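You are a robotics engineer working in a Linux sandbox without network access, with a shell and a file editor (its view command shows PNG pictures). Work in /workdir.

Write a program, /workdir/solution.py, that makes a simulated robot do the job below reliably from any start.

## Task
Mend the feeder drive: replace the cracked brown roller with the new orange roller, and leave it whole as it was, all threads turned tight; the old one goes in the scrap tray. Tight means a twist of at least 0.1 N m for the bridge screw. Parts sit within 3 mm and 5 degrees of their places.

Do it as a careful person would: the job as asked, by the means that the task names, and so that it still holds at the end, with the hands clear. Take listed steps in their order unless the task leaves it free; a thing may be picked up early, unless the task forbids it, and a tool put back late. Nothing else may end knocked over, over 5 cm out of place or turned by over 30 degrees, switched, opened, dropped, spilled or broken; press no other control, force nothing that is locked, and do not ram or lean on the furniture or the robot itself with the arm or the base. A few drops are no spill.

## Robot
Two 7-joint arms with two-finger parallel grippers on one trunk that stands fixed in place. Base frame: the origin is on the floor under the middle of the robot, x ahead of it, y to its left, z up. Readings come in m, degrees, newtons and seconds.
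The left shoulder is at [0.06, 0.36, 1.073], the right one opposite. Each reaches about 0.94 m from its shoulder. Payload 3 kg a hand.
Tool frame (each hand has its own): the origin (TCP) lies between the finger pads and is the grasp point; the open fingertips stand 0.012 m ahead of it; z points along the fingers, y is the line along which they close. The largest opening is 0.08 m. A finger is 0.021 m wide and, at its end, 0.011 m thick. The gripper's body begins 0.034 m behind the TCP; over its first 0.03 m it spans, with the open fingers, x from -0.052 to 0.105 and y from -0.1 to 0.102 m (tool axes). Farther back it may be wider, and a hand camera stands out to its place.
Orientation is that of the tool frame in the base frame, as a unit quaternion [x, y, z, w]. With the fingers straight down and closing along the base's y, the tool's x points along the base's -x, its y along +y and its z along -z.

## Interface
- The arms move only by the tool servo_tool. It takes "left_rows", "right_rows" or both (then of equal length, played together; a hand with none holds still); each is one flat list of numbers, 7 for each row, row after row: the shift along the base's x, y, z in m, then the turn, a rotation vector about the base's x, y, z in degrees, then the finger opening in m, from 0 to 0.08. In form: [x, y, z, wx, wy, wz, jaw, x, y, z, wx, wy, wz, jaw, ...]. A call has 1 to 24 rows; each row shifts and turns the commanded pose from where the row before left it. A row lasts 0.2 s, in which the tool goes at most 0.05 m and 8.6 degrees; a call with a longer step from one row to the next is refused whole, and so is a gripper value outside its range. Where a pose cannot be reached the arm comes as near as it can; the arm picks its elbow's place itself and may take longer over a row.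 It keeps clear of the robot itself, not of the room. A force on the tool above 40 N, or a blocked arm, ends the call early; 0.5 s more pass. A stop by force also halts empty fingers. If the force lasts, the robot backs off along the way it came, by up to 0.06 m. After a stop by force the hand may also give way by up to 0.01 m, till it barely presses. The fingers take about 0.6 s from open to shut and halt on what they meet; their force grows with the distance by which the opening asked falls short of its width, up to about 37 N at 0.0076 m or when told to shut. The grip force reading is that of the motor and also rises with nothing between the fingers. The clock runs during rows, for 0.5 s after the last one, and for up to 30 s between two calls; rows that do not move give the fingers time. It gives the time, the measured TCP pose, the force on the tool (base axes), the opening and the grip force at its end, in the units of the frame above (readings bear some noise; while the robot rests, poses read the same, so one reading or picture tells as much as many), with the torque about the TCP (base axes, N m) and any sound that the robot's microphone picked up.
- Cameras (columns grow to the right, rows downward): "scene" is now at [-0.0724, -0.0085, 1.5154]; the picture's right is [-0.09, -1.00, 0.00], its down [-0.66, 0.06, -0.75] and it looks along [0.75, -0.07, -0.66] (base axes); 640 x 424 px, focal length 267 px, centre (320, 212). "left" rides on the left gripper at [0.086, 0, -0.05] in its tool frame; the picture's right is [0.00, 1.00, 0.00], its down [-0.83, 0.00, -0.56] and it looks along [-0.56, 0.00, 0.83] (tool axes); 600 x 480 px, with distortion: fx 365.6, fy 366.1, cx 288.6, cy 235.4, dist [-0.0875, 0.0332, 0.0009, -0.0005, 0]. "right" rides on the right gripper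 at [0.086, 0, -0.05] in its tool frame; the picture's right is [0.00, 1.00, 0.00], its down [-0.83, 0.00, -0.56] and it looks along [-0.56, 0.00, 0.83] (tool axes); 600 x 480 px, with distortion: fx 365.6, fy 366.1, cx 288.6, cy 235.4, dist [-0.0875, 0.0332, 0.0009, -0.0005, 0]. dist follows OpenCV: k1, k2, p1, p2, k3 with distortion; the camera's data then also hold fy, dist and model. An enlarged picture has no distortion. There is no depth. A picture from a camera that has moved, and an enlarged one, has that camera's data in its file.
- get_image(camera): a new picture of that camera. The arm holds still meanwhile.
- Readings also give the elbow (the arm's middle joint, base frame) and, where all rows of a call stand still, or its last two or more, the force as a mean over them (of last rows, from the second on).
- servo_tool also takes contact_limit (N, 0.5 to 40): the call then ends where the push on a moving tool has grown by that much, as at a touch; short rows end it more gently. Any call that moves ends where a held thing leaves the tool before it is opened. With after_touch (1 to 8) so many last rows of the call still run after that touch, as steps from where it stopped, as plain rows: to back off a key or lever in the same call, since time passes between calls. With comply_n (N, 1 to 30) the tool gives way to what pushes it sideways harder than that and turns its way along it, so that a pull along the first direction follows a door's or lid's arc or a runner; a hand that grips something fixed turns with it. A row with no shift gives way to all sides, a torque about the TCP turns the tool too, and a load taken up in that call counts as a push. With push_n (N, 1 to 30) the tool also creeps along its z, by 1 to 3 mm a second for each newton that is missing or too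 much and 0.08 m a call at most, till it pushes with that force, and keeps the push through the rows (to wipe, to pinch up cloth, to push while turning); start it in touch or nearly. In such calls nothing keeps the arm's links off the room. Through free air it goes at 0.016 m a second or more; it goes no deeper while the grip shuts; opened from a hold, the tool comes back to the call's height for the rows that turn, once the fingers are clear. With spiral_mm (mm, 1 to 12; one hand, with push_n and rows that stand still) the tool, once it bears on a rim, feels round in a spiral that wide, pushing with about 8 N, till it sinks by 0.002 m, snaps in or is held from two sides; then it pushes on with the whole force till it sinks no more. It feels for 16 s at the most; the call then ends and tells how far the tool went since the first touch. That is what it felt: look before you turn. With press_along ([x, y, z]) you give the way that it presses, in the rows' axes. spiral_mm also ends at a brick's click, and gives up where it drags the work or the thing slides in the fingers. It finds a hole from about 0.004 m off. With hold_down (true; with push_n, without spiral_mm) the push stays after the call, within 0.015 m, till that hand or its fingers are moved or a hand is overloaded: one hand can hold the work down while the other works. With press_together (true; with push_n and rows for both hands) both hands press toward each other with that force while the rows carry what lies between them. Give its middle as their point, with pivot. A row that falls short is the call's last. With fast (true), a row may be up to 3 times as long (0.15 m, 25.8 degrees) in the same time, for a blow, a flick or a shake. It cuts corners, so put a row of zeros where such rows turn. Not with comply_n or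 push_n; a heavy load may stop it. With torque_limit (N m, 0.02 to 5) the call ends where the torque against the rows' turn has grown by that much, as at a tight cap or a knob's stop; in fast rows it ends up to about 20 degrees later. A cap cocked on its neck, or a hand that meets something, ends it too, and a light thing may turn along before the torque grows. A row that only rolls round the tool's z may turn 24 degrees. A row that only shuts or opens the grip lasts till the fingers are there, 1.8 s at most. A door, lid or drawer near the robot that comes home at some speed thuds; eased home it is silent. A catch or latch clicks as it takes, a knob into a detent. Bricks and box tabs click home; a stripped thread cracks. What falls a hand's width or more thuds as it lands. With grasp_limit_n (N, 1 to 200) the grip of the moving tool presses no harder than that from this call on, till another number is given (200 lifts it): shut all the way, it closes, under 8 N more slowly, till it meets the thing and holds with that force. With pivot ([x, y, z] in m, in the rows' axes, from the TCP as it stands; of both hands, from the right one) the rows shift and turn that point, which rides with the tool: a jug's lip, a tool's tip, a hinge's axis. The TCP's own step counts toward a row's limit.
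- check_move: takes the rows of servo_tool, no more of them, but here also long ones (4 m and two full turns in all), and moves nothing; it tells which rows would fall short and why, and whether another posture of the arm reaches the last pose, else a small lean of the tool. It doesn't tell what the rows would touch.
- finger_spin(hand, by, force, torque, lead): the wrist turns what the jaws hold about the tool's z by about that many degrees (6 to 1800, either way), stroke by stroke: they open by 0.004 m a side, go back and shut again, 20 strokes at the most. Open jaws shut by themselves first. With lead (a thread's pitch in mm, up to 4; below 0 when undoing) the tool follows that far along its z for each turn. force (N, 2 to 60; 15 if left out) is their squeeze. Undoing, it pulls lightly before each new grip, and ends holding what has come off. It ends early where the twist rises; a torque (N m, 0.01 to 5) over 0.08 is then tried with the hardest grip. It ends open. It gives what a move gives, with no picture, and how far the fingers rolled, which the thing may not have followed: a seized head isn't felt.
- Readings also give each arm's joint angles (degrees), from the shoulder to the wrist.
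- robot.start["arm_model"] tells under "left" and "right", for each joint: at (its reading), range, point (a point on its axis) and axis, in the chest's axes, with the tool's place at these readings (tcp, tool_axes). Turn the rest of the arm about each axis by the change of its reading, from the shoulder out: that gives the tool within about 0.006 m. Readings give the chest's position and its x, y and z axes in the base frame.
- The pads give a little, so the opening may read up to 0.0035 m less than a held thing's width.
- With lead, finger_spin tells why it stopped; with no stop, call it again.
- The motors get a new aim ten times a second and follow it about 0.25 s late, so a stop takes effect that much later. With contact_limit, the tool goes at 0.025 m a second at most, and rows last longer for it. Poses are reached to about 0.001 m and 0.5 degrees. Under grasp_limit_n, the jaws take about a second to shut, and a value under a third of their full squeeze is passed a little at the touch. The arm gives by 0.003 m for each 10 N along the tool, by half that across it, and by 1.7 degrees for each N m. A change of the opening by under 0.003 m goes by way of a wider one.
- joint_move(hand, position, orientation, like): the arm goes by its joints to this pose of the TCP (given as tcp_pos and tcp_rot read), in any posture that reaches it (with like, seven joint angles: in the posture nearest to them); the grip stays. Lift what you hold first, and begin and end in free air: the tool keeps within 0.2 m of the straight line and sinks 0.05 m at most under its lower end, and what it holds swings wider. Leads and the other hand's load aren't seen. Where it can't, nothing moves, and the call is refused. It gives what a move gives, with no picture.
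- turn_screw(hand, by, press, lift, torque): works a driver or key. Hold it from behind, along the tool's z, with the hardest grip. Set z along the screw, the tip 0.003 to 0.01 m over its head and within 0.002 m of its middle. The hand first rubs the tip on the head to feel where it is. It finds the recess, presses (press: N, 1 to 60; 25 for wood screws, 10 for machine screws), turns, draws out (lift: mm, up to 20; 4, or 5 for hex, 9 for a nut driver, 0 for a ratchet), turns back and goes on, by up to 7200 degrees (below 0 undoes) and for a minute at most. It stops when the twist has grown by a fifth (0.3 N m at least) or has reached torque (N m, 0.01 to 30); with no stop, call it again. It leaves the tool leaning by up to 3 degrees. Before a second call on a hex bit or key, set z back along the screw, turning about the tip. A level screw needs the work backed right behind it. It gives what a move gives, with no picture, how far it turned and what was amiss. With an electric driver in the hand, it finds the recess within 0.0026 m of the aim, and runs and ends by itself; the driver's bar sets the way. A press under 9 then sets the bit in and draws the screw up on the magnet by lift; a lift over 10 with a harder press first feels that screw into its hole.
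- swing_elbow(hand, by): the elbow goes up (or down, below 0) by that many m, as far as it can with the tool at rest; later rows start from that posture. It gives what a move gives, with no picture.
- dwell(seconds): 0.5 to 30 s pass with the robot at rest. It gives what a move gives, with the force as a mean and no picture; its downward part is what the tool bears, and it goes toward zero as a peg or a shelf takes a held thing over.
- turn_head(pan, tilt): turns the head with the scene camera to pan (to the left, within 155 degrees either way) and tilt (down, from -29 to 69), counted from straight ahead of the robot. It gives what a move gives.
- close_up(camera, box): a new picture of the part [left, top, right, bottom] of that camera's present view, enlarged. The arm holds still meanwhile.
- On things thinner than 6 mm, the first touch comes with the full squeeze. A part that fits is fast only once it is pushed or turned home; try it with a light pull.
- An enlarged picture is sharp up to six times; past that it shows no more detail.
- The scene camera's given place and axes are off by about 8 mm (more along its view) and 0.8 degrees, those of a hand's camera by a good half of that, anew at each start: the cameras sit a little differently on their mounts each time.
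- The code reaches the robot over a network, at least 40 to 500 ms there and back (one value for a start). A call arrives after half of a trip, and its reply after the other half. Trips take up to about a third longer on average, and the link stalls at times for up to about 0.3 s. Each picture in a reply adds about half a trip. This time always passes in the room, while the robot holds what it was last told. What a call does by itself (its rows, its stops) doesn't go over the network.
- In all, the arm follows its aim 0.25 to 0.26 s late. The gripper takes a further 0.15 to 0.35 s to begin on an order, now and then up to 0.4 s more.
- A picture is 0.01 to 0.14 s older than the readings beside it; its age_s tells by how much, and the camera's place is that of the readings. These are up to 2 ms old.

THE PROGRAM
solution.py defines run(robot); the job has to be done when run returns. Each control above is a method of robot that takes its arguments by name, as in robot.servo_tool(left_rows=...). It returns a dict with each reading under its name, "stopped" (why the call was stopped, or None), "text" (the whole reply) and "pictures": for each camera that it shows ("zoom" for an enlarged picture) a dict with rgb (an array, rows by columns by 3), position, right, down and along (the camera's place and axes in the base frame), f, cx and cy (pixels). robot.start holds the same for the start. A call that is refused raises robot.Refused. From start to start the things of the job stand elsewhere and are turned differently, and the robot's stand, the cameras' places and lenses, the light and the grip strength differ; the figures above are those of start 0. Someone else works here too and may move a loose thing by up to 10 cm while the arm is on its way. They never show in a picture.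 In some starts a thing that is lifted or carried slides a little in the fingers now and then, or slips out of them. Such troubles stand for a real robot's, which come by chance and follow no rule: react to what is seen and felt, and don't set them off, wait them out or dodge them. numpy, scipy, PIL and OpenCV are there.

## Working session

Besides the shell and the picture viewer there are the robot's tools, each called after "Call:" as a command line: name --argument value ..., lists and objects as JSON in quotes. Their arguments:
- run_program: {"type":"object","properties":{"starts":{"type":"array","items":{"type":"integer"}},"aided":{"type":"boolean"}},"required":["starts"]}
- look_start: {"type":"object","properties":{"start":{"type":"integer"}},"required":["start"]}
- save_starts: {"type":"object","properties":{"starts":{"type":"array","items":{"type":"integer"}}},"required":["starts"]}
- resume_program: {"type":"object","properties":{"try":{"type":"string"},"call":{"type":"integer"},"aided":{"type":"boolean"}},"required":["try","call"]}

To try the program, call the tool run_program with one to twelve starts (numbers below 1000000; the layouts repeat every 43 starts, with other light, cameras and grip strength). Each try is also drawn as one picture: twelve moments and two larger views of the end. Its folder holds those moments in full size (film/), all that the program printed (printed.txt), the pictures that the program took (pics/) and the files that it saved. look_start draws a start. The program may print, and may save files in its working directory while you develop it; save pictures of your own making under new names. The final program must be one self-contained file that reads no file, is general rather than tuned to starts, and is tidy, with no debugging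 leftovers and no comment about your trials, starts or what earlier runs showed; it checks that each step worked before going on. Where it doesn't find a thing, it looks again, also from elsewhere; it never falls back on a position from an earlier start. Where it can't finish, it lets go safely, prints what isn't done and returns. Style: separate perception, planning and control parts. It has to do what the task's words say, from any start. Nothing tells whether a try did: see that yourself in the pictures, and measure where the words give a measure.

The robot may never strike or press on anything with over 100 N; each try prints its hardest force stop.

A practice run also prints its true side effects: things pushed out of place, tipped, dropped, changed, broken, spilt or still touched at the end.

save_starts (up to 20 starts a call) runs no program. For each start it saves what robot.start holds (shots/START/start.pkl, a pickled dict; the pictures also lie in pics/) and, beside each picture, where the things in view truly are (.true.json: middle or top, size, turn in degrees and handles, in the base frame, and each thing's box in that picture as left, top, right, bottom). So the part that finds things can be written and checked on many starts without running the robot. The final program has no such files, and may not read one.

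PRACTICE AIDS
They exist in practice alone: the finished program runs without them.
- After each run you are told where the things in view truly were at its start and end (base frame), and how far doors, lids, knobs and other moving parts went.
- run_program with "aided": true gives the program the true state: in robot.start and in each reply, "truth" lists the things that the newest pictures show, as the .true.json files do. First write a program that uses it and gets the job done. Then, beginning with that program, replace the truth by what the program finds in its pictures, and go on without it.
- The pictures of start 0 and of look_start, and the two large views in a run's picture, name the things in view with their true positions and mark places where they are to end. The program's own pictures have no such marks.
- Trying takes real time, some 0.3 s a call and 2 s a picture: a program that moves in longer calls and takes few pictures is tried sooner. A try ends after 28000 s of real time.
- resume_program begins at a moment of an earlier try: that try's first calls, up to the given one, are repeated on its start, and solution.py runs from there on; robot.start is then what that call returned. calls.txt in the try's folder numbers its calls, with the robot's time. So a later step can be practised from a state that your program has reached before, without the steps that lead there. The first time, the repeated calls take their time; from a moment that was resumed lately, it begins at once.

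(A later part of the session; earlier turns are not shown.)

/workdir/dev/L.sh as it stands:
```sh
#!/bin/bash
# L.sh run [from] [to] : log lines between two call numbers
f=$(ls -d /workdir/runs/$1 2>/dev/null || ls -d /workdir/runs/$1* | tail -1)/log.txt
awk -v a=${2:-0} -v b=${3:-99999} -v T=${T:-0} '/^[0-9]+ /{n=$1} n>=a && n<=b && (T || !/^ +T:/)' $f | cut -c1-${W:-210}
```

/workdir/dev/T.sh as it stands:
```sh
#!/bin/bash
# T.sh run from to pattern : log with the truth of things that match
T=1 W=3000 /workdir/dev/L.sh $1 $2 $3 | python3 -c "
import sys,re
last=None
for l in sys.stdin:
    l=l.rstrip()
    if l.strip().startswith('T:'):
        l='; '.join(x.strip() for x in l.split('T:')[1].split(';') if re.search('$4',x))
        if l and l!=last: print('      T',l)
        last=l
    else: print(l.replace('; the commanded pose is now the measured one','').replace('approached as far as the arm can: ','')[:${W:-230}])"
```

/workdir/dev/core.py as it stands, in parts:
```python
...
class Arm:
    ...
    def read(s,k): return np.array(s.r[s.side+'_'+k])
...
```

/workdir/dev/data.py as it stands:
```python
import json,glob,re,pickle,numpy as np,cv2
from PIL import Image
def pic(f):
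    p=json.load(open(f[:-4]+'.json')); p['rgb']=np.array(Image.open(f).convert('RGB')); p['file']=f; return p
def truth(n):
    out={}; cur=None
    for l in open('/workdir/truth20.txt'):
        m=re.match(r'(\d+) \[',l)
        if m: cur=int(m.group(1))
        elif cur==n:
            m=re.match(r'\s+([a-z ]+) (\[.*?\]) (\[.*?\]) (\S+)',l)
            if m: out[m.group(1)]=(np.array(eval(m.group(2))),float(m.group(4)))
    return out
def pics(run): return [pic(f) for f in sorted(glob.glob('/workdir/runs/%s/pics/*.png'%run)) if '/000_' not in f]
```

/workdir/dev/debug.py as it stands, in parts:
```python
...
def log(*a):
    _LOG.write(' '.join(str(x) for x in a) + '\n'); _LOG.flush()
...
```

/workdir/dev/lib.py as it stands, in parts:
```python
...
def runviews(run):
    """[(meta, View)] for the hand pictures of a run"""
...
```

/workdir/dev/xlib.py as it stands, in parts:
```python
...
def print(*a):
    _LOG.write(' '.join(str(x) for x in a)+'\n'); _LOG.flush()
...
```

Call:
run_program --starts '[0,5,8,10,11,12,13]' --aided true

```text
start 0: the program ran to its end; ended at 1813 s after 537 calls; force stops 0; side effects: fd scrap was pushed out of place; picture: runs/066_start0/film.png
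truly, at the start (base frame, m): feeder drive base middle [0.826, -0.167, 0.767], turned -36.0 degrees; tape sprocket middle [0.808, -0.154, 0.772], turned -36.0 degrees; new orange roller middle [0.697, -0.413, 0.749], turned -144.0 degrees; brass spacer middle [0.844, -0.18, 0.781], turned -36.0 degrees; steel bridge middle [0.826, -0.167, 0.797], turned -36.0 degrees; bridge screw middle [0.769, -0.126, 0.789], turned -36.0 degrees; bridge screw middle [0.883, -0.208, 0.789], turned -36.0 degrees; cracked brown roller middle [0.844, -0.18, 0.768], turned -36.0 degrees; scrap top [0.78, 0.055, 0.744], turned 74.0 degrees; cross screwdriver middle [0.832, -0.356, 0.846], turned -107.0 degrees; scrap tray middle [0.78, 0.055, 0.755], turned 74.0 degrees
truly, at the end (base frame, m): 
Trying to take off the bridge: the bridge doesn't lift
dropped spacer 167
Trying to take off the spacer: the spacer slipped (emulated)
Trying to take off the spacer: can't find the spacer
Trying to take off the spacer: the fingers missed the spacer
Trying to take off the spacer: can't find the spacer
Trying to take off the spacer: the fingers missed the spacer
dropped cracked roller 406
Trying to put the cracked roller in the scrap tray: the cracked roller slipped (emulated)
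Trying to put the cracked roller in the scrap tray: the fingers missed the cracked roller
Trying to put the cracked roller in the scrap tray: something is in the way of the cracked roller
Trying to put the cracked roller in the scrap tray: something is in the way of the cracked roller
Trying to put the cracked roller in the scrap tray: something is in the way of the cracked roller
Trying to put the cracked roller in the scrap tray: something is in the way of the cracked roller
Trying to put the cracked roller in the scrap tray: the fingers missed the cracked roller
Not done: put the cracked roller in the scrap tray; put on the new roller; put on the spacer; put on the bridge

start 5: the program ran to its end; ended at 949 s after 455 calls; force stops 1, the hardest at 40 N; side effects: none; picture: runs/066_start5/film.png
truly, at the start (base frame, m): feeder drive base middle [0.647, 0.029, 0.767], turned -78.0 degrees; tape sprocket middle [0.642, 0.051, 0.772], turned -78.0 degrees; new orange roller middle [0.718, -0.181, 0.749], turned -25.0 degrees; brass spacer middle [0.651, 0.007, 0.781], turned -78.0 degrees; steel bridge middle [0.647, 0.029, 0.797], turned -78.0 degrees; bridge screw middle [0.632, 0.097, 0.789], turned -78.0 degrees; bridge screw middle [0.661, -0.04, 0.789], turned -78.0 degrees; cracked brown roller middle [0.651, 0.007, 0.768], turned -78.0 degrees; scrap top [0.8, 0.25, 0.744], turned -90.0 degrees; scrap tray middle [0.8, 0.25, 0.755], turned -90.0 degrees; cross screwdriver middle [0.782, -0.306, 0.846], turned -107.0 degrees
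truly, at the end (base frame, m): feeder drive base middle [0.647, 0.026, 0.767], turned -78.0 degrees; tape sprocket middle [0.643, 0.048, 0.772], turned -78.0 degrees; new orange roller middle [0.652, 0.004, 0.768], turned 83.0 degrees; steel bridge middle [0.648, 0.027, 0.797], turned -78.0 degrees; bridge screw middle [0.691, -0.394, 0.746], turned -37.0 degrees; bridge screw middle [0.66, -0.245, 0.746], turned 40.0 degrees; cracked brown roller middle [0.804, 0.249, 0.753], turned -135.0 degrees; scrap top [0.8, 0.25, 0.744], turned -90.0 degrees; cross screwdriver middle [0.782, -0.306, 0.846], turned -107.0 degrees
Trying to take out the first screw: the right hand was stopped on its way
dropped bridge 142
Trying to take off the bridge: the bridge slipped (emulated)
dropped bridge 170
Trying to take off the bridge: the bridge slipped (emulated)
dropped spacer 197
Trying to take off the spacer: the spacer slipped (emulated)
dropped cracked roller 229
Trying to take off the cracked roller: the cracked roller slipped (emulated)
Trying to put on the new roller: the new roller doesn't go on its pin
dropped spacer 406
Trying to put on the spacer: the spacer slipped (emulated)
The feeder drive is mended.

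start 8: the program ran to its end; ended at 615 s after 223 calls; force stops 0; side effects: none; picture: runs/066_start8/film.png
truly, at the start (base frame, m): feeder drive base middle [0.768, 0.011, 0.767], turned -93.0 degrees; tape sprocket middle [0.769, 0.034, 0.772], turned -93.0 degrees; new orange roller middle [0.687, -0.245, 0.749], turned -51.0 degrees; brass spacer middle [0.767, -0.011, 0.781], turned -93.0 degrees; steel bridge middle [0.768, 0.011, 0.797], turned -93.0 degrees; bridge screw middle [0.772, 0.081, 0.789], turned -93.0 degrees; bridge screw middle [0.764, -0.059, 0.789], turned -93.0 degrees; cracked brown roller middle [0.767, -0.011, 0.768], turned -93.0 degrees; scrap top [0.85, 0.3, 0.744], turned -90.0 degrees; cross screwdriver middle [0.832, -0.255, 0.846], turned -107.0 degrees; scrap tray middle [0.85, 0.3, 0.755], turned -90.0 degrees
truly, at the end (base frame, m): feeder drive base middle [0.695, -0.028, 0.767], turned -93.0 degrees; tape sprocket middle [0.695, -0.005, 0.772], turned -93.0 degrees; new orange roller middle [0.687, -0.245, 0.749], turned -51.0 degrees; brass spacer middle [0.693, -0.05, 0.781], turned -93.0 degrees; steel bridge middle [0.724, -0.056, 0.769], turned -102.0 degrees; bridge screw middle [0.707, -0.307, 0.746], turned 136.0 degrees; bridge screw middle [0.75, -0.35, 0.746], turned -32.0 degrees; cracked brown roller middle [0.693, -0.05, 0.768], turned -93.0 degrees; scrap top [0.85, 0.3, 0.744], turned -90.0 degrees
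Trying to take out the second screw: the fingers missed the screw
Trying to take off the bridge: the bridge doesn't lift
dropped bridge 167
Trying to take off the bridge: the bridge slipped (emulated)
Trying to take off the bridge: something is in the way of the bridge
Trying to take off the bridge: something is in the way of the bridge
Trying to take off the bridge: something is in the way of the bridge
Trying to take off the bridge: something is in the way of the bridge
Trying to take off the bridge: something is in the way of the bridge
Not done: take off the bridge; take off the spacer; take off the cracked roller; put the cracked roller in the scrap tray; put on the new roller; put on the spacer; put on the bridge

start 10: the program ran to its end; ended at 6330 s after 804 calls; force stops 0; side effects: none; picture: runs/066_start10/film.png
truly, at the start (base frame, m): feeder drive base middle [0.743, -0.002, 0.767], turned -93.0 degrees; tape sprocket middle [0.744, 0.021, 0.772], turned -93.0 degrees; new orange roller middle [0.667, -0.179, 0.749], turned 127.0 degrees; brass spacer middle [0.742, -0.024, 0.781], turned -93.0 degrees; steel bridge middle [0.743, -0.002, 0.797], turned -93.0 degrees; bridge screw middle [0.747, 0.068, 0.789], turned -93.0 degrees; bridge screw middle [0.74, -0.072, 0.789], turned -93.0 degrees; cracked brown roller middle [0.742, -0.024, 0.768], turned -93.0 degrees; scrap top [0.85, 0.3, 0.744], turned -90.0 degrees; cross screwdriver middle [0.832, -0.255, 0.846], turned -107.0 degrees; scrap tray middle [0.85, 0.3, 0.755], turned -90.0 degrees
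truly, at the end (base frame, m): feeder drive base middle [0.692, -0.023, 0.767], turned -94.0 degrees; tape sprocket middle [0.694, -0.001, 0.772], turned -94.0 degrees; new orange roller middle [0.667, -0.179, 0.749], turned 127.0 degrees; brass spacer middle [0.69, -0.045, 0.781], turned -96.0 degrees; steel bridge middle [0.728, -0.074, 0.767], turned -93.0 degrees; bridge screw middle [0.779, -0.125, 0.746], turned 71.0 degrees; bridge screw middle [0.707, -0.245, 0.746], turned -59.0 degrees; cracked brown roller middle [0.69, -0.045, 0.768], turned -94.0 degrees; scrap top [0.85, 0.3, 0.744], turned -90.0 degrees
dropped bridge 139
Trying to take off the bridge: the bridge slipped (emulated)
Trying to take off the bridge: the fingers missed the bridge
Trying to take off the bridge: the fingers missed the bridge
Trying to take off the bridge: can't find the bridge
Trying to take off the bridge: can't find the bridge
Trying to take off the bridge: can't find the bridge
Trying to take off the bridge: the fingers missed the bridge
Not done: take off the bridge; take off the spacer; take off the cracked roller; put the cracked roller in the scrap tray; put on the new roller; put on the spacer; put on the bridge

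start 11: the program ran to its end; ended at 1165 s after 341 calls; force stops 0; side effects: none; picture: runs/066_start11/film.png
truly, at the start (base frame, m): feeder drive base middle [0.657, -0.064, 0.767], turned -105.0 degrees; tape sprocket middle [0.663, -0.042, 0.772], turned -105.0 degrees; new orange roller middle [0.612, -0.413, 0.749], turned -107.0 degrees; steel bridge middle [0.657, -0.064, 0.797], turned -105.0 degrees; bridge screw middle [0.675, 0.004, 0.789], turned -105.0 degrees; bridge screw middle [0.64, -0.131, 0.789], turned -105.0 degrees; cracked brown roller middle [0.652, -0.085, 0.768], turned -105.0 degrees; scrap top [0.8, 0.15, 0.744], turned -90.0 degrees; scrap tray middle [0.8, 0.15, 0.755], turned -90.0 degrees; cross screwdriver middle [0.782, -0.405, 0.846], turned -107.0 degrees
truly, at the end (base frame, m): feeder drive base middle [0.656, -0.063, 0.767], turned -106.0 degrees; tape sprocket middle [0.662, -0.042, 0.772], turned -107.0 degrees; new orange roller middle [0.65, -0.085, 0.768], turned -61.0 degrees; steel bridge middle [0.656, -0.063, 0.797], turned -107.0 degrees; bridge screw middle [0.72, -0.291, 0.746], turned -111.0 degrees; bridge screw middle [0.79, 0.169, 0.75], turned -26.0 degrees; cracked brown roller middle [0.804, 0.146, 0.753], turned 89.0 degrees; scrap top [0.801, 0.15, 0.744], turned -90.0 degrees; cross screwdriver middle [0.782, -0.405, 0.846], turned -107.0 degrees
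dropped bridge 126
Trying to take off the bridge: the bridge slipped (emulated)
dropped spacer 172
Trying to take off the spacer: the spacer slipped (emulated)
dropped cracked roller 216
Trying to take off the cracked roller: the cracked roller slipped (emulated)
dropped cracked roller 231
Trying to take off the cracked roller: the cracked roller slipped (emulated)
dropped new roller 289
Trying to put on the new roller: the new roller slipped (emulated)
The feeder drive is mended.

start 12: the program ran to its end; ended at 1384 s after 376 calls; force stops 1, the hardest at 40 N; side effects: none; picture: runs/066_start12/film.png
truly, at the start (base frame, m): feeder drive base middle [0.765, -0.005, 0.767], turned -116.0 degrees; tape sprocket middle [0.775, 0.015, 0.772], turned -116.0 degrees; new orange roller middle [0.688, -0.18, 0.749], turned -73.0 degrees; brass spacer middle [0.755, -0.026, 0.781], turned -116.0 degrees; steel bridge middle [0.765, -0.005, 0.797], turned -116.0 degrees; bridge screw middle [0.795, 0.058, 0.789], turned -116.0 degrees; bridge screw middle [0.735, -0.068, 0.789], turned -116.0 degrees; cracked brown roller middle [0.755, -0.026, 0.768], turned -116.0 degrees; scrap top [0.8, 0.25, 0.744], turned -90.0 degrees; cross screwdriver middle [0.782, -0.306, 0.846], turned -107.0 degrees; scrap tray middle [0.8, 0.25, 0.755], turned -90.0 degrees
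truly, at the end (base frame, m): feeder drive base middle [0.676, -0.025, 0.767], turned -117.0 degrees; tape sprocket middle [0.686, -0.005, 0.772], turned -117.0 degrees; new orange roller middle [0.666, -0.045, 0.768], turned 58.0 degrees; steel bridge middle [0.677, -0.026, 0.797], turned -117.0 degrees; bridge screw middle [0.752, -0.187, 0.746], turned -136.0 degrees; bridge screw middle [0.784, -0.144, 0.744], turned -124.0 degrees; cracked brown roller middle [0.804, 0.249, 0.753], turned -141.0 degrees; scrap top [0.8, 0.25, 0.744], turned -90.0 degrees; cross screwdriver middle [0.782, -0.306, 0.846], turned -107.0 degrees
dropped bridge 138
Trying to take off the bridge: the bridge slipped (emulated)
dropped spacer 223
Trying to take off the spacer: the spacer slipped (emulated)
dropped cracked roller 253
Trying to take off the cracked roller: the cracked roller slipped (emulated)
dropped new roller 300
Trying to put on the new roller: the new roller slipped (emulated)
dropped spacer 328
Trying to put on the spacer: the spacer slipped (emulated)
The feeder drive is mended.

start 13: the program ran to its end; ended at 637 s after 266 calls; force stops 1, the hardest at 40 N; side effects: none; picture: runs/066_start13/film.png
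truly, at the start (base frame, m): feeder drive base middle [0.7, -0.016, 0.767], turned -73.0 degrees; tape sprocket middle [0.693, 0.005, 0.772], turned -73.0 degrees; new orange roller middle [0.673, -0.286, 0.749], turned -115.0 degrees; brass spacer middle [0.706, -0.038, 0.781], turned -73.0 degrees; steel bridge middle [0.7, -0.016, 0.797], turned -73.0 degrees; bridge screw middle [0.68, 0.051, 0.789], turned -73.0 degrees; bridge screw middle [0.72, -0.084, 0.789], turned -73.0 degrees; cracked brown roller middle [0.706, -0.038, 0.768], turned -73.0 degrees; scrap top [0.8, 0.25, 0.744], turned -90.0 degrees; cross screwdriver middle [0.782, -0.306, 0.846], turned -107.0 degrees; scrap tray middle [0.8, 0.25, 0.755], turned -90.0 degrees
truly, at the end (base frame, m): feeder drive base middle [0.699, -0.014, 0.767], turned -73.0 degrees; tape sprocket middle [0.692, 0.007, 0.772], turned -73.0 degrees; new orange roller middle [0.706, -0.036, 0.768], turned -58.0 degrees; brass spacer middle [0.705, -0.036, 0.781], turned -71.0 degrees; steel bridge middle [0.699, -0.014, 0.797], turned -73.0 degrees; bridge screw middle [0.689, -0.395, 0.746], turned -17.0 degrees; bridge screw middle [0.69, -0.216, 0.746], turned -119.0 degrees; cracked brown roller middle [0.802, 0.249, 0.753], turned -119.0 degrees; scrap top [0.8, 0.25, 0.744], turned -90.0 degrees; cross screwdriver middle [0.782, -0.306, 0.846], turned -107.0 degrees
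Trying to take off the bridge: the bridge slipped out of the fingers
Trying to take off the bridge: the right hand was stopped on its way
dropped new roller 201
Trying to put on the new roller: the new roller slipped (emulated)
The feeder drive is mended.
```

```bash
cd /workdir; for d in runs/066_start*; do echo $d $(stat -c '%y' $d/solution.py | cut -c12-19) $(stat -c '%y' $d/log.txt | cut -c12-19) $(ls $d/pics | grep -c png) $(stat -c '%y' $d/pics/006_scene.png | cut -c12-19); done; for d in runs/065_start*; do echo $d $(stat -c '%y' $d/log.txt | cut -c12-19) $(ls $d/pics | grep -c png); done; uptime
```

```text
runs/066_start0 17:58:37 18:46:40 127
runs/066_start10 17:58:38 22:25:43 261 00:00:00
runs/066_start11 17:58:21 19:15:01 56
runs/066_start12 17:58:23 19:44:19 66 00:00:00
runs/066_start13 17:58:23 18:22:03 32 00:00:00
runs/066_start5 17:58:24 18:35:55 45 00:00:00
runs/066_start8 17:58:37 19:02:24 28 00:00:00
runs/065_start0 17:30:55 99
runs/065_start2 17:30:04 40
runs/065_start4 17:28:17 39
runs/065_start5 17:37:09 100
runs/065_start8 17:54:24 134
runs/065_start9 17:36:33 59
 22:28:03 up  6:10,  0 users,  load average: 0.17, 0.59, 0.83stat: cannot statx 'runs/066_start0/pics/006_scene.png': No such file or directory
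stat: cannot statx 'runs/066_start11/pics/006_scene.png': No such file or directory
```

```bash
cd /workdir; dev/T.sh 066_start8 164 223 'bridges|basef' | grep -v 'recover.withdraw' | grep -v 'fit fit_part'  | cut -c1-170 | head -44; dev/T.sh 066_start10 137 175 'bridges|basef' | grep -v 'recover.withdraw' | grep -v 'fit fit_part'  | cut -c1-170 | head -60
```

```text
164 r take_off.unseat.feel t335 [695. -27. 811.] y-3/0.3 F [0.3, 0.2, -1.5] Mz 0.05 g 0.0153 j25,49,4
165 r take_off.unseat.feel t337 [694.3 -26.6 825.1] y-3/0.2 F [0.6, 0.2, -1.8] Mz 0.03 g 0.0153 j25,47,4
166 r take_off.lay_down.travel t340 [ 751.1 -128.   803.7] y-26/0.2 F [-0.8, 0.4, -0.1] Mz -0.01 g 0.0212 j19,52,-1
167 r lay_down.travel.grip t342 [ 751.4 -128.5  803.9] y-26/0.2 F [-0.6, -0.8, 0.6] Mz 0.0 g 0.0 j19,52,-1
!!! dropped bridge 167
!!! Trying to take off the bridge: the bridge slipped (emulated)
171 r find.leads.travel t350 [ 722.1 -130.   937.5] y-0/0.5 F [0.1, 0.2, 0.0] Mz 0.0 g 0.0798 j17,34,3
172 get_image right grab.find.leads
      T basef [695, -28, 767] -93.0/0; bridges [724, -56, 769] -102.0/90
      search black [739. -46. 740.] y0 q0.67
      search black [739. -46. 740.] y0 q0.67
173 r find.close_in.travel t356 [736.9 -46.1 811.1] y90/23.7 F [0.3, 0.1, -0.2] Mz 0.02 g 0.0397 j-0,56,28
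174 get_image right find.close_in.measure
      search black [711.  -4. 740.] y0 q0.83
      locate bridge None
175 r find.close_in.travel t389 [738.8 -44.6 813.3] y90/15.9 F [-0.5, 0.4, 0.0] Mz 0.0 g 0.0397 j25,61,6
176 get_image right find.close_in.measure
      search black [729. -34. 740.] y0 q0.62
      locate bridge (array([730.7, -51.6, 791. ]), 'y78/93 q0.59')
177 r find.close_in.travel t424 [742.2 -53.5 846.7] y-12/0.2 F [-0.1, 0.0, 0.1] Mz -0.01 g 0.0397 j27,51,-4
178 get_image right find.close_in.measure
      search black [739. -56. 740.] y0 q0.44
      locate bridge (array([728.1, -55.5, 762.9]), 'y82/85 q0.50')
179 r find.close_in.travel t457 [737.7 -58.7 819.3] y-8/7.2 F [0.2, -0.5, -0.3] Mz 0.0 g 0.0397 j22,51,1
180 get_image right find.close_in.measure
      search black [743. -60. 740.] y0 q0.47
      locate bridge (array([722.6, -55.4, 767.4]), 'y78/93 q0.47')
181 r find.close_in.travel t489 [731.  -55.7 824.3] y-12/0.3 F [0.1, -0.1, 0.7] Mz -0.03 g 0.0397 j27,51,-4
182 get_image right find.close_in.measure
183 r pick_up.grab.travel t492 [733.8 -58.2 798.2] y-12/0.4 F [0.0, 0.2, -0.4] Mz -0.01 g 0.0397 j27,54,-4
184 r pick_up.grab.feel t495 [732.4 -57.1 782.7] y-12/0.4 F [0.5, -0.2, 0.0] Mz 0.01 g 0.0397 j27,56,-4 stopped in row 7 (right hand): touch
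!!! Trying to take off the bridge: something is in the way of the bridge
188 r find.close_in.travel t505 [731.  -55.4 822.9] y168/0.4 F [0.3, 0.7, -0.3] Mz 0.01 g 0.0397 j5,55,27
189 r find.close_in.travel t506 [732.5 -55.3 822.6] y168/0.4 F [-0.9, 0.1, 1.3] Mz -0.03 g 0.0397 j5,56,27
190 get_image right find.close_in.measure
191 r pick_up.grab.travel t509 [731.9 -56.4 809.2] y167/8.1 F [-0.4, -0.6, 0.4] Mz 0.01 g 0.0397 j4,61,30
192 r pick_up.grab.feel t512 [731.9 -57.3 784.7] y167/8.1 F [0.1, 1.2, 0.9] Mz -0.02 g 0.0397 j5,64,29 stopped in row 9 (right hand): touch
!!! Trying to take off the bridge: something is in the way of the bridge
196 r find.close_in.travel t523 [732.3 -56.8 821.2] y-13/7.8 F [0.2, -0.1, -0.2] Mz 0.0 g 0.0397 j23,56,-0
197 r find.close_in.travel t524 [732.4 -56.8 821.3] y-12/7.8 F [0.4, 0.4, -0.5] Mz 0.01 g 0.0397 j23,56,-0
198 get_image right find.close_in.measure
      search black [740. -63. 740.] y0 q0.41
      locate bridge (array([723.1, -55.3, 768.5]), 'y78/92 q0.54')
199 r pick_up.grab.travel t560 [732.3 -58.2 823.6] y168/0.4 F [0.2, 0.3, -0.1] Mz -0.03 g 0.0397 j4,55,28
137 r take_off.unseat.feel t260 [690.8 -23.3 825.1] y-4/0.2 F [-0.6, -0.2, -1.1] Mz 0.0 g 0.0154 j24,47,6
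138 r take_off.lay_down.travel t264 [ 707.2 -150.1  830.3] y7/0.3 F [0.2, -0.1, -0.4] Mz 0.02 g 0.0214 j10,41,9
139 r lay_down.travel.grip t265 [ 707.3 -150.3  830.2] y7/0.3 F [0.2, -0.6, -0.2] Mz 0.02 g 0.0 j10,41,8
!!! dropped bridge 139
!!! Trying to take off the bridge: the bridge slipped (emulated)
143 r find.leads.travel t271 [ 677.2 -150.   936.1] y0/0.1 F [-0.6, 0.4, -0.9] Mz 0.0 g 0.0801 j11,26,9
144 get_image right grab.find.leads
      T basef [692, -23, 767] -94.0/0; bridges [728, -74, 767] -93.0/180
      search black [725. -58. 740.] y0 q0.39
      search black [727. -40. 740.] y0 q0.28
145 r find.close_in.travel t277 [724.2 -59.4 823. ] y90/8.1 F [-0.7, 0.3, -0.5] Mz 0.0 g 0.0399 j4,51,24
146 get_image right find.close_in.measure
      search black [711. -36. 740.] y0 q0.20
      locate bridge (array([727.4, -76.6, 784.3]), 'y-93/2 q0.56')
147 r find.close_in.travel t311 [726.5 -76.2 846.8] y-3/0.6 F [0.3, 0.7, 0.6] Mz 0.01 g 0.0399 j21,47,3
148 get_image right find.close_in.measure
149 r pick_up.grab.travel t313 [726.8 -74.2 822.5] y-3/0.2 F [0.8, -0.5, 0.7] Mz -0.03 g 0.0399 j21,49,3
150 r pick_up.grab.feel t316 [727.5 -75.  796.2] y-3/0.2 F [-0.4, 0.4, -0.4] Mz 0.01 g 0.0399 j21,52,2
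151 r pick_up.grab.grip t317 [727.5 -75.  796.3] y-3/0.2 F [-0.2, 1.1, -0.8] Mz 0.0 g 0.0001 j21,52,2
!!! Trying to take off the bridge: the fingers missed the bridge
155 r find.close_in.travel t327 [724.1 -74.8 845.9] y177/0.4 F [1.3, -0.2, 0.3] Mz -0.02 g 0.04 j-2,52,34
156 r find.close_in.travel t328 [724.2 -74.7 846. ] y177/0.4 F [0.0, -1.3, -0.3] Mz -0.01 g 0.04 j-2,52,34
157 get_image right find.close_in.measure
158 r pick_up.grab.travel t330 [728.8 -72.8 822.5] y177/0.2 F [-0.4, 0.0, -0.8] Mz 0.05 g 0.04 j-0,55,32
159 r pick_up.grab.feel t333 [728.5 -73.4 797.2] y177/0.2 F [0.1, -0.4, 0.2] Mz 0.01 g 0.04 j0,58,31
160 r pick_up.grab.grip t334 [729.1 -73.6 796.5] y177/0.2 F [0.8, 0.3, 0.3] Mz 0.02 g 0.0 j0,58,31
!!! Trying to take off the bridge: the fingers missed the bridge
164 r find.close_in.travel t341 [724.8 -73.  847.2] y176/31.9 F [-0.5, 0.0, -0.2] Mz 0.04 g 0.04 j10,42,13
165 get_image right find.close_in.measure
      search black [ 692. -102.  740.] y0 q0.20
      locate bridge (array([736.4, -79.5, 772. ]), 'y-96/91 q0.65')
166 r find.close_in.travel t374 [725.1 -80.7 829.6] y174/15.7 F [0.7, 0.1, -0.2] Mz 0.02 g 0.04 j-14,56,42
167 get_image right find.close_in.measure
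      search black [ 730. -131.  740.] y0 q0.17
      locate bridge (array([706.5, -70. , 751.8]), 'y87/44 q0.60')
168 r find.close_in.travel t409 [715.2 -69.9 829.3] y4/0.8 F [-0.5, 0.8, 0.3] Mz -0.02 g 0.04 j22,46,2
169 r find.close_in.travel t411 [714.9 -71.6 813.7] y-3/0.5 F [0.7, 0.3, 0.2] Mz 0.0 g 0.04 j23,48,1
170 get_image right find.close_in.measure
      search black [728. -70. 740.] y0 q0.50
      locate bridge None
171 r find.close_in.travel t446 [715.  -71.3 816. ] y177/0.6 F [-0.3, 0.0, 0.0] Mz 0.0 g 0.04 j-2,54,33
172 r find.close_in.travel t447 [715.  -71.3 816.1] y177/0.6 F [-0.8, 0.6, -0.7] Mz 0.0 g 0.04 j-2,54,33
173 get_image right find.close_in.measure
      search black [688. -90. 740.] y0 q0.28
      locate bridge (array([715.8, -78.5, 767.8]), 'y-93/98 q0.63')
174 r find.close_in.travel t479 [707.3 -77.2 824.6] y177/0.5 F [-0.4, -0.5, 0.2] Mz 0.03 g 0.04 j-3,52,33
175 get_image right find.close_in.measure
      search black [ 733. -129.  740.] y0 q0.20
      locate bridge (array([731.2, -69.3, 788.8]), 'y-93/5 q0.71')
```

```bash
cd /workdir; sed -n '/^class View/,/^def line/p;/^def clues_for/,/^def drive_edges/p;/^def part_edges/,/^def pad_edges/p;/^def crosswise/,/^def fit_drive/p;/^def anchored_edges/,/^def fit_part/p' src/3_perception.py; cat dev/lib.py
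```

```text
class View:
    """A picture with the model of the camera that took it."""

    def __init__(self, picture, frame=None):
        axes = Rotation.from_matrix(np.column_stack([picture[key] for key in ("right", "down", "along")]))
        self.frame = pose(picture["position"], axes.as_matrix()) if frame is None else frame
        self.image = picture["rgb"].astype(np.float32)
        self.size = np.array(self.image.shape[1::-1])
        self.focal = np.array([picture["f"], picture.get("fy", picture["f"])])
        self.centre = np.array([picture["cx"], picture["cy"]])
        self.distortion = np.array(picture.get("dist", np.zeros(5)), float)
        self.clear = np.ones(self.image.shape[:2], np.uint8)

    def mask_fingers(self, tool, gap):
        for side in (1, -1):
            pad = grid((-0.0105, 0.0105), (0, 0.011), (0.012, -0.008))
            shank = np.vstack([grid((-0.0105, 0.0105), (0.004, 0.015), -0.004), grid((-0.012, 0.012), (0.006, 0.032), -0.045)])
            for body in (pad, shank):
                pixels = self.project(apply(tool, (body + (0, gap / 2, 0)) * (1, side, 1)))
                cv2.fillConvexPoly(self.clear, cv2.convexHull(pixels.astype(np.int32)), 0)

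    def project(self, points):
        local = apply(inv(self.frame), points)
        x, y = np.moveaxis(local[..., :2] / np.maximum(local[..., 2:], 0.01), -1, 0)
        k1, k2, p1, p2, k3 = self.distortion
        r2 = np.minimum(x * x + y * y, 4)
        gain = 1 + r2 * (k1 + r2 * (k2 + r2 * k3))
        bent = [x * gain + 2 * p1 * x * y + p2 * (r2 + 2 * x * x), y * gain + 2 * p2 * x * y + p1 * (r2 + 2 * y * y)]
        return np.stack(bent, -1) * self.focal + self.centre

    def ray(self, pixel):
        bent = (np.asarray(pixel, float) - self.centre) / self.focal
        straight = cv2.undistortPoints(bent.reshape(1, 1, 2), np.eye(3), self.distortion).ravel()
        return self.frame[:3, :3] @ np.r_[straight, 1]

    def meet(self, pixel, z):
        """The point that a pixel shows at a height."""
        ray = self.ray(pixel)
        return self.frame[:3, 3] + ray * (z - self.frame[2, 3]) / ray[2]

    def sees(self, points, border=8):
        pixels = self.project(points)
        inside = np.all((pixels > border) & (pixels < self.size - border), axis=-1)
        column, row = np.clip(pixels, 0, self.size - 1).astype(int).T
        return inside & (self.clear[row, column] > 0)

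    def sample(self, pixels, image=None):
        pixels = np.clip(pixels - 0.5, -9, 9999).astype(np.float32)
        return cv2.remap(self.image if image is None else image, pixels[..., 0], pixels[..., 1], cv2.INTER_CUBIC)

    @cached_property
    def features(self):
        """Maps of brightness, of edge strength and of each colour, free of the camera's colour cast."""
        smooth = cv2.GaussianBlur(self.image, (0, 0), 0.8)
        greys = smooth[np.ptp(smooth, axis=2) < 0.3 * smooth.max(axis=2)]
        tint = np.median(greys[greys.sum(axis=1) >= np.median(greys.sum(axis=1))], axis=0)
        red, green, blue = np.moveaxis(smooth / tint, 2, 0)
        total = red + green + blue + 0.1
        redness, yellowness, light = (red - green) / total, (green - blue) / total, np.log(total / 3.1)
        strength, hue = np.hypot(redness, yellowness), np.degrees(np.arctan2(yellowness, redness))
        maps = {"light": light, "redness": redness,
                "edge": np.minimum(np.hypot(*np.gradient(light)), 0.06) / 0.06,
                "black": np.clip(-light, 0, 1) * np.clip(cv2.blur(redness - yellowness, (5, 5)) / 0.06, 0.15, 1) * (cv2.dilate(redness, np.ones((5, 5))) < 0.13),
                "red": (strength > 0.17) & (hue > -25) & (hue < 12),
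                "orange": (strength > 0.26) & (hue > 13) & (hue < 47),
                "yellow": (strength > 0.13) & (hue > 48) & (hue < 95),
                "brown": (strength > 0.08) & (strength < 0.28) & (hue > -10) & (hue < 40) & (light < -0.3)}
        return {name: values.astype(np.float32) * self.clear for name, values in maps.items()}


# ---- Coarse search. A clue says that a feature is higher at some points of a thing than at others, and by how much.

def line(start, end, count=9):
def clues_for(thing):
    if thing is DRIVE:
        beside = line((-0.08, -0.031, PLATE_TOP), (0.085, -0.03, PLATE_TOP))
        rim = np.vstack([line((-0.1, -0.051, PLATE_TOP), (0.1, -0.051, PLATE_TOP), 3), beside,
                         line((0.1, -0.04, PLATE_TOP), (0.1, 0.04, PLATE_TOP), 5)])
        surround = np.vstack([line((-0.1, -0.075, 0), (0.1, -0.075, 0)), line((0.13, -0.04, 0), (0.13, 0.04, 0), 5)])
        white = line((-0.074, -0.044, PLATE_TOP), (-0.006, -0.044, PLATE_TOP))
        red = line((0.041, -0.043, PLATE_TOP), (0.079, -0.043, PLATE_TOP))
        return [("light", white, beside, 0.6), ("light", surround, rim, 0.6), ("redness", red, beside[5:], 0.17),
                ("redness", red, line((0.041, -0.064, PLATE_TOP), (0.079, -0.064, PLATE_TOP)), 0.17)]
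    if thing is TRAY:
        return [("red", grid(np.linspace(-0.058, 0.058, 7), np.linspace(-0.043, 0.043, 5), 0.02),
                 np.vstack([grid((-0.08, 0.08), np.linspace(-0.04, 0.04, 5), 0.02),
                            grid(np.linspace(-0.05, 0.05, 5), (-0.065, 0.065), 0.02)]), 0.9)]
    if thing is DRIVER:
        return [("yellow", circle(0.009, (0, 0, 0.195), 8), circle(0.035, (0, 0, 0.195), 8), 0.9),
                ("light", circle(0.035, (0, 0, 0.15), 8), circle(0.005, (0, 0, 0.15), 8), 0.8)]
    middle = (0, 0, 0.75 * thing.height)
    if thing is BRIDGE:
        return [("black", circle(0.003, middle, 6), circle(0.02, middle, 12), 0.5)]
    if thing is FALLEN:
        handle, shaft = line((0, -0.02, 0.024), (0, 0.02, 0.024)), line((0, 0.075, 0.01), (0, 0.12, 0.01))
        return [("yellow", circle(0.006, (0, 0.044, 0.024), 8), circle(0.027, (0, 0.044, 0.024), 12), 0.8),
                ("black", handle, np.vstack([handle + (x, 0, 0) for x in (-0.028, 0.028)]), 0.35),
                ("edge", shaft, np.vstack([shaft + (x, 0, 0) for x in (-0.016, 0.016)]), 0.6)]
    return [(thing.colour, circle(0.6 * thing.radius, middle, 12), circle(1.9 * thing.radius, middle, 12), 0.9)]


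def search(view, clues, area, yaws=(0,), step=0.003, doubted=()):
    """The level pose within an area that meets the clues best, and how well: about 1 where the thing is.

    Places that are doubted come later.
    """
    margin = int(max(norm(points[:, :2], axis=1).max() for clue in clues for points in clue[1:3]) / step) + 1
    xs, ys = (np.arange(low - margin * step, high + margin * step, step) for low, high in area)
    distance = norm(view.frame[:3, 3] - (xs.mean(), ys.mean(), BENCH))
    cell, layers = np.ones([int(step * view.focal[0] / distance / 2) * 2 + 1] * 2, np.uint8), {}

    def mean_at(feature, points, yaw):
        key = feature, points[0, 2]
        if key not in layers:
            pixels = view.project(grid(xs, ys, BENCH + key[1])).reshape(len(xs), len(ys), 2)
            image = cv2.dilate(view.features[feature], cell) if feature == "edge" else view.features[feature]
            layers[key] = cv2.GaussianBlur(view.sample(pixels, cv2.blur(image, cell.shape)), (0, 0), 0.6)
        cells = np.rint(points @ turn("z", yaw).T / step).astype(int) + margin
        rows, columns = weight.shape
        return sum(layers[key][i:i + rows, j:j + columns] for i, j, _ in cells) / len(cells)

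    weight = np.ones((len(xs) - 2 * margin, len(ys) - 2 * margin))
    for x, y in doubted:
        weight[np.hypot(xs[margin:-margin, None] - x, ys[margin:-margin] - y) < 0.015] *= 0.6
    results = []
    for yaw in yaws:
        met = [np.clip((mean_at(feature, high, yaw) - mean_at(feature, low, yaw)) / full, 0, 1.5)
               for feature, high, low, full in clues]
        score = cv2.GaussianBlur(np.prod(met, axis=0) ** (1 / len(met)), (0, 0), 0.6)
        i, j = np.unravel_index((score * weight).argmax(), score.shape)
        results.append((score[i, j] * weight[i, j], flat((xs[i + margin], ys[j + margin], BENCH), yaw), score[i, j]))
    return max(results, key=lambda result: result[0])[1:]


def around(frame, span):
    return [(value - span, value + span) for value in frame[:2, 3]]


def spot(view, thing, area=AREA, doubted=()):
    """Where a thing stands, to a few millimetres of what the camera tells, or None."""
    yaws = {DRIVE: range(-180, 180, 4), FALLEN: range(-180, 180, 4), TRAY: range(-180, 0, 10)}.get(thing, (0,))
    found, score = search(view, clues_for(thing), area, yaws, 0.002 if isinstance(thing, Part) else 0.003, doubted)
    return found if score > (0.35 if isinstance(thing, Part) else 0.5) else None


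# ---- Fine fit. An edge is a row: a point, the direction there, and the colour by which the inner side stands out.

TINTS = {"light": np.full(3, 1 / 3), "dark": np.full(3, -1 / 3), "any": np.zeros(3),
         "red": np.array([1, -0.5, -0.5]), "brown": np.array([1, -0.5, -0.5]),
         "orange": np.array([1, -0.2, -0.8]), "yellow": np.array([0.5, 0.5, -1])}


def segments(starts, ends, tint, spacing):
    """Evenly spaced edges along straight lines."""
    steps = ends - starts
    counts = np.maximum(1, np.rint(norm(steps, axis=1) / spacing)).astype(int)
    shares = np.concatenate([(np.arange(count) + 0.5) / count for count in counts])[:, None]
    starts, steps = np.repeat(starts, counts, axis=0), np.repeat(steps, counts, axis=0)
    return np.c_[starts + shares * steps, steps / norm(steps, axis=1, keepdims=True), np.tile(TINTS[tint], (len(steps), 1))]


def loop(corners, tint, spacing=0.004):
    """The edges of a polygon that runs counter-clockwise."""
    return segments(corners, np.roll(corners, -1, axis=0), tint, spacing)


def spacing_in(view, frame):
    return 4 * norm(frame[:3, 3] - view.frame[:3, 3]) / view.focal[0]


def outline(view, frame, points, tint):
    """The silhouette of a convex body."""
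    return loop(points[ConvexHull(view.project(apply(frame, points))).vertices[::-1]], tint, spacing_in(view, frame))


def averted(view, frame, edges, margin=0):
    """For the edges of a top face: whether the wall below is turned away from the camera."""
    camera = apply(inv(frame), view.frame[:3, 3])
    return np.sum((camera - edges[:, :3]) * np.cross(edges[:, 3:6], (0, 0, 1)), axis=1) < margin


def drive_edges(view, frame, closed):
def part_edges(view, frame, pieces):
    """The outlines of a part's pieces and the marks on their faces, as far as they show."""
    camera_z = apply(inv(frame), view.frame[:3, 3])[2]
    edges, nearer = [], []
    for piece in pieces[::-1] if camera_z > 0 else pieces:
        marks = [loop(mark, tint, spacing_in(view, frame)) for mark, tint in piece.marks
                 if (camera_z > mark[0, 2]) == (mark[0, 2] > piece.corners[:, 2].mean())]
        shown = np.vstack([outline(view, frame, piece.corners, piece.colour), *marks])
        for hull in nearer:
            shown = shown[np.any(view.project(apply(frame, shown[:, :3])) @ hull[:, :2].T + hull[:, 2] > 2, axis=1)]
        edges.append(shown)
        nearer.append(ConvexHull(view.project(apply(frame, piece.corners))).equations)
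    edges = np.vstack(edges)
    return edges[np.sort(np.unique(view.project(apply(frame, edges[:, :3])) // 4, axis=0, return_index=True)[1])]


def pad_edges(gap):
def crosswise(directions):
    return directions[:, ::-1] * (-1, 1)


def in_picture(view, frame, edges):
    """The edges' pixels and their outward normals."""
    pixels = view.project(apply(frame, edges[:, :3]))
    along = view.project(apply(frame, edges[:, :3] + 1e-4 * edges[:, 3:6])) - pixels
    return pixels, crosswise(along) / norm(along, axis=1, keepdims=True)


def contrast(steps, edges):
    return np.where(edges[:, 6:].any(axis=1), np.sum(steps * edges[:, 6:], axis=-1), np.abs(steps).mean(axis=-1))


def best_shift(view, frame, edges, freedom):
    """The shift, along the first two free axes and in units of their freedom, that meets the most edges, and their mean step."""
    pixels, normals = in_picture(view, frame, edges)
    axes = np.flatnonzero(freedom[:3] > 0.001)[:2]
    flows = np.array([in_picture(view, frame @ pose(np.eye(3)[axis] * freedom[axis]), edges)[0] - pixels for axis in axes])
    ranges = [np.linspace(-1, 1, 2 * int(min(30, norm(flow, axis=1).mean() / 1.5)) + 3) for flow in flows]
    shifts = np.stack(np.meshgrid(*ranges), -1).reshape(-1, len(axes))
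    pixels = pixels + np.tensordot(shifts, flows, 1)
    across, along = (view.sample(pixels - 1.5 * way) - view.sample(pixels + 1.5 * way) for way in (normals, crosswise(normals)))
    steps = np.clip(contrast(across, edges) - 2 * np.abs(along).mean(axis=-1), 0, 10).mean(axis=1)
    return shifts[steps.argmax()] @ np.eye(6)[axes], steps.max()


def trace(view, frame, edges, reach):
    """For each edge the strongest step within reach across it: its pixel, the normal, and whether there is one."""
    pixels, normals = in_picture(view, frame, edges)
    offsets = np.arange(-reach - 2, reach + 2.01, 0.5)
    across = pixels + normals * offsets[:, None, None]
    profile = sum(view.sample(across + side * crosswise(normals)) for side in (-1, 0, 1)) / 3
    steps = contrast(-2 * gaussian_filter1d(profile, 1.2, axis=0, order=1), edges)
    peak = steps[4:-4].argmax(axis=0) + 4
    before, top, after = (steps[peak + side, np.arange(len(edges))] for side in (-1, 0, 1))
    offset = offsets[peak] + 0.5 * np.clip(0.5 * (before - after) / np.minimum(before - 2 * top + after, -1e-6), -1, 1)
    return pixels + normals * offset[:, None], normals, (top > 3) & (peak > 4) & (peak < len(offsets) - 5)


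def fit(view, guess, edges, freedom):
    """Fits edges to a picture. Returns the pose and the share of the edges that lie on a step in the picture.

    freedom is how far the guess may be off, along and about its own three axes.
    """
    edges = edges[view.sees(apply(guess, edges[:, :3]))]
    if len(edges) < 20:
        return guess, 0
    freedom = np.array(freedom)
    change = best_shift(view, guess, edges, freedom)[0]
    for reach in (8, 5, 3, 2, 2):
        pixels, normals, found = trace(view, guess @ twist(change * freedom), edges, reach)
        scale = max(0.25, reach / 6 - 0.2)

        def distances(values):
            offsets = view.project(apply(guess @ twist(values * freedom), edges[:, :3])) - pixels
            return np.sum(offsets * normals, axis=1)[found]

        apart, step = distances(change), np.zeros(6)
        slopes = np.column_stack([distances(change + unit / 100) - apart for unit in np.eye(6)]) * 100
        for _ in range(12):
            weighted = slopes.T / (scale ** 2 + (apart + slopes @ step) ** 2)
            step = -np.linalg.solve(weighted @ slopes + np.eye(6), weighted @ apart + change)
        change = change + step
    return guess @ twist(change * freedom), np.sum(np.abs(distances(change)) < 0.8) / len(edges)


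def best_fit(view, guesses, edges, freedom, least):
    """The best fit from several guesses, or None if too small a share of its edges is met."""
    best = None
    for guess in guesses:
        found, share = fit(view, guess, edges, freedom)
        if share > least:
            best, least = found, share
        if share > 0.75:
            break
    return best


def fit_drive(view, guess, closed, tilt=0.1):
def anchored_edges(view, pieces, anchor, local):
    """A part's edges in the frame of an anchor, in which it has a local pose."""
    edges = part_edges(view, anchor @ local, pieces)
    return np.c_[apply(local, edges[:, :3]), edges[:, 3:6] @ local[:3, :3].T, edges[:, 6:]]


def fit_part(view, pieces, anchor, local, freedom):
import sys,glob; sys.path.insert(0,'/workdir/dev')
import data, pickle
from PIL import Image,ImageDraw
for f in sorted(glob.glob('/workdir/src/[1-6]_*.py')): exec(compile(open(f).read(),f,'exec'))
np.set_printoptions(precision=4,suppress=True,linewidth=170)
def draw(view,frame,edges,k=3,pad=25,size=None,text=''):
    px=view.project(apply(frame,edges[:,:3])); lo=np.maximum(px.min(0)-pad,0).astype(int); hi=np.minimum(px.max(0)+pad,view.size).astype(int)
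    if size: k=min(size[0]/(hi[0]-lo[0]),size[1]/(hi[1]-lo[1]))
    im=Image.fromarray(view.image[lo[1]:hi[1],lo[0]:hi[0]].astype(np.uint8)); im=im.resize((int(im.width*k),int(im.height*k)),Image.BICUBIC); d=ImageDraw.Draw(im)
    for u,v in (px-lo)*k: d.ellipse([u-1,v-1,u+1,v+1],fill=(0,255,255))
    d.text((3,3),text,fill=(255,255,0)); return im
def sheet(ims,cols,out='/workdir/m.png'):
    w=max(i.width for i in ims); h=max(i.height for i in ims); W=Image.new('RGB',(cols*w,h*((len(ims)+cols-1)//cols)))
    for k,im in enumerate(ims): W.paste(im,(k%cols*w,k//cols*h))
    W.save(out)

MOUNT=pose([.086,0,-.05],Rotation.from_matrix(np.array([[0,1,0],[-.8272,0,-.5619],[-.5619,0,.8272]]).T).as_matrix())
def handview(p,gap=.08):
    v=View(p)
    if '_right' in p['file'] or '_left' in p['file']: v.mask_fingers(v.frame@inv(MOUNT),gap)
    return v
def runviews(run):
    """[(meta, View)] for the hand pictures of a run"""
    import json
    meta=pickle.load(open(f'/workdir/runs/{run}/meta.pkl','rb'))
    files=[f for f in sorted(glob.glob(f'/workdir/runs/{run}/pics/*.png')) if '/000_' not in f and ('_right' in f or '_left' in f or ('_zoom' in f and data.pic(f)['position'][2]<1.35))]
    out=[]
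    for (n,m),f in zip(sorted(meta.items()),files):
        aim=pose((m['aim'][:3,3]),m['measured'][:3,:3]); v=View(data.pic(f),aim@m['mount']); v.file=f
        if '_zoom' not in f: v.mask_fingers(aim,m['gap'])
        m['n']=n; m['aim']=aim; out.append((m,v))
    return out
THINGS={t.name:t for t in list(globals().values()) if isinstance(t,Thing)}; THINGS['screw']=SCREWS[0]; THINGS['screw2']=SCREWS[1]
def layout_of(run,which=-1):
    meta=pickle.load(open(f'/workdir/runs/{run}/meta.pkl','rb')); ms=[meta[k] for k in sorted(meta)]
    zs=[f for f in sorted(glob.glob(f'/workdir/runs/{run}/pics/*zoom.png'))]
    L=Layout(); L.places.update({THINGS[k]:v for k,v in ms[which]['places'].items()})
    import os
    if os.path.exists(f'/workdir/runs/{run}/clutter.npy'): L.clutter=np.load(f'/workdir/runs/{run}/clutter.npy')
    else:
        v=View(data.pic(zs[1])); P={THINGS[k]:v_ for k,v_ in ms[3]['places'].items()}; P[DRIVE]=ms[2]['places']['feeder drive']
        v.frame[:3,3]-=(spot(v,DRIVE)-P[DRIVE])[:3,3]*(1,1,0); L.clutter=clutter(v,P)
    return L
def topmap(L,text='',k=2):
    H=L.clutter; im=np.full(H.shape+(3,),200,np.uint8); im[H==NO_BENCH]=60; im[H==LOW]=(120,120,220); im[H==TALL]=(40,40,160)
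    im[(overreach('right',CELLS)>0)&(H==0)]=150; im[(abs(overreach('left',CELLS)-.05)<.003)]=(0,160,0)
    for t,f in L.places.items(): im[cells_of(apply(f,t.top))]=(220,60,30)
    im=Image.fromarray(im[::-1,::-1]).resize((H.shape[1]*k,H.shape[0]*k),0); ImageDraw.Draw(im).text((3,3),text,fill=(255,255,0)); return im
```

```bash
cd /workdir; cat > dev/t60.py <<'EOF'
exec(open('/workdir/dev/lib.py').read())
import re
D=[]
for run in sorted(glob.glob('/workdir/runs/06[56]_*')):
    run=run.split('/')[-1]; log=open(f'/workdir/runs/{run}/log.txt').read()
    ns={int(b.split()[0]) for b in re.split(r'\n(?=\d+ )',log) if 'locate bridge' in b and b.split()[0].isdigit()}
    if not ns: continue
    k=0
    for m,v in runviews(run):
        if m['n'] in ns and 'bridge' in m['places']:
            t=[x for x in m['truth'] if 'steel bridge' in x['name']]
            if not t: continue
            if norm(np.array(t[0]['centre'])-m['places']['bridge'][:3,3])>0.06: continue
            k+=1
            if k>8: break
            v.image=v.image.astype(np.uint8); D.append((run,m,vars(v),t[0])); print(run,m['n'],np.round(np.array(t[0]['centre'])*1e3),t[0].get('yaw'),t[0].get('tilt'))
print(t[0]); pickle.dump(D,open('/workdir/dev/bridges.pkl','wb'))
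EOF
python3 dev/t60.py | awk '{k=$1" "$3" "$4" "$5" "$6" "$7" "$8; if(k!=p)printf "\n%s: ",k; printf "%s ",$2; p=k}' | cut -c1-300
```

```text
065_start2 [767. -56. 750.] -78.0 0 : 154 
065_start2 [ 751. -154. 750.] 162.0 0: 328 
065_start5 [631. -46. 769.] -70.0 90 : 136 
065_start8 [729. -71. 777.] -106.0 8 : 175 177 
065_start9 [ 782. -139. 769.] -111.0 90: 149 
065_start9 [ 672. -433. 750.] -111.0 0: 345 
065_start9 [ 674. -427. 750.] -111.0 0: 360 
066_start10 [728. -74. 767.] -93.0 180 : 146 165 167 170 173 175 262 264 
066_start11 [683. -96. 779.] -108.0 8 : 133 135 138 142 144 147 153 
066_start12 [704. -60. 782.] -120.0 90 : 145 147 149 151 155 157 167 169 
066_start5 [622. -53. 769.] -70.0 90 : 149 
066_start5 [ 703. -481. 750.] -130.0 0: 162 
066_start5 [ 703. -482. 750.] -130.0 0: 177 
066_start8 [724. -56. 769.] -102.0 90 : 174 176 178 180 198 
{'name': bridge', 'centre': [0.724, -0.056, 0.769], 'size':: 'steel 
```

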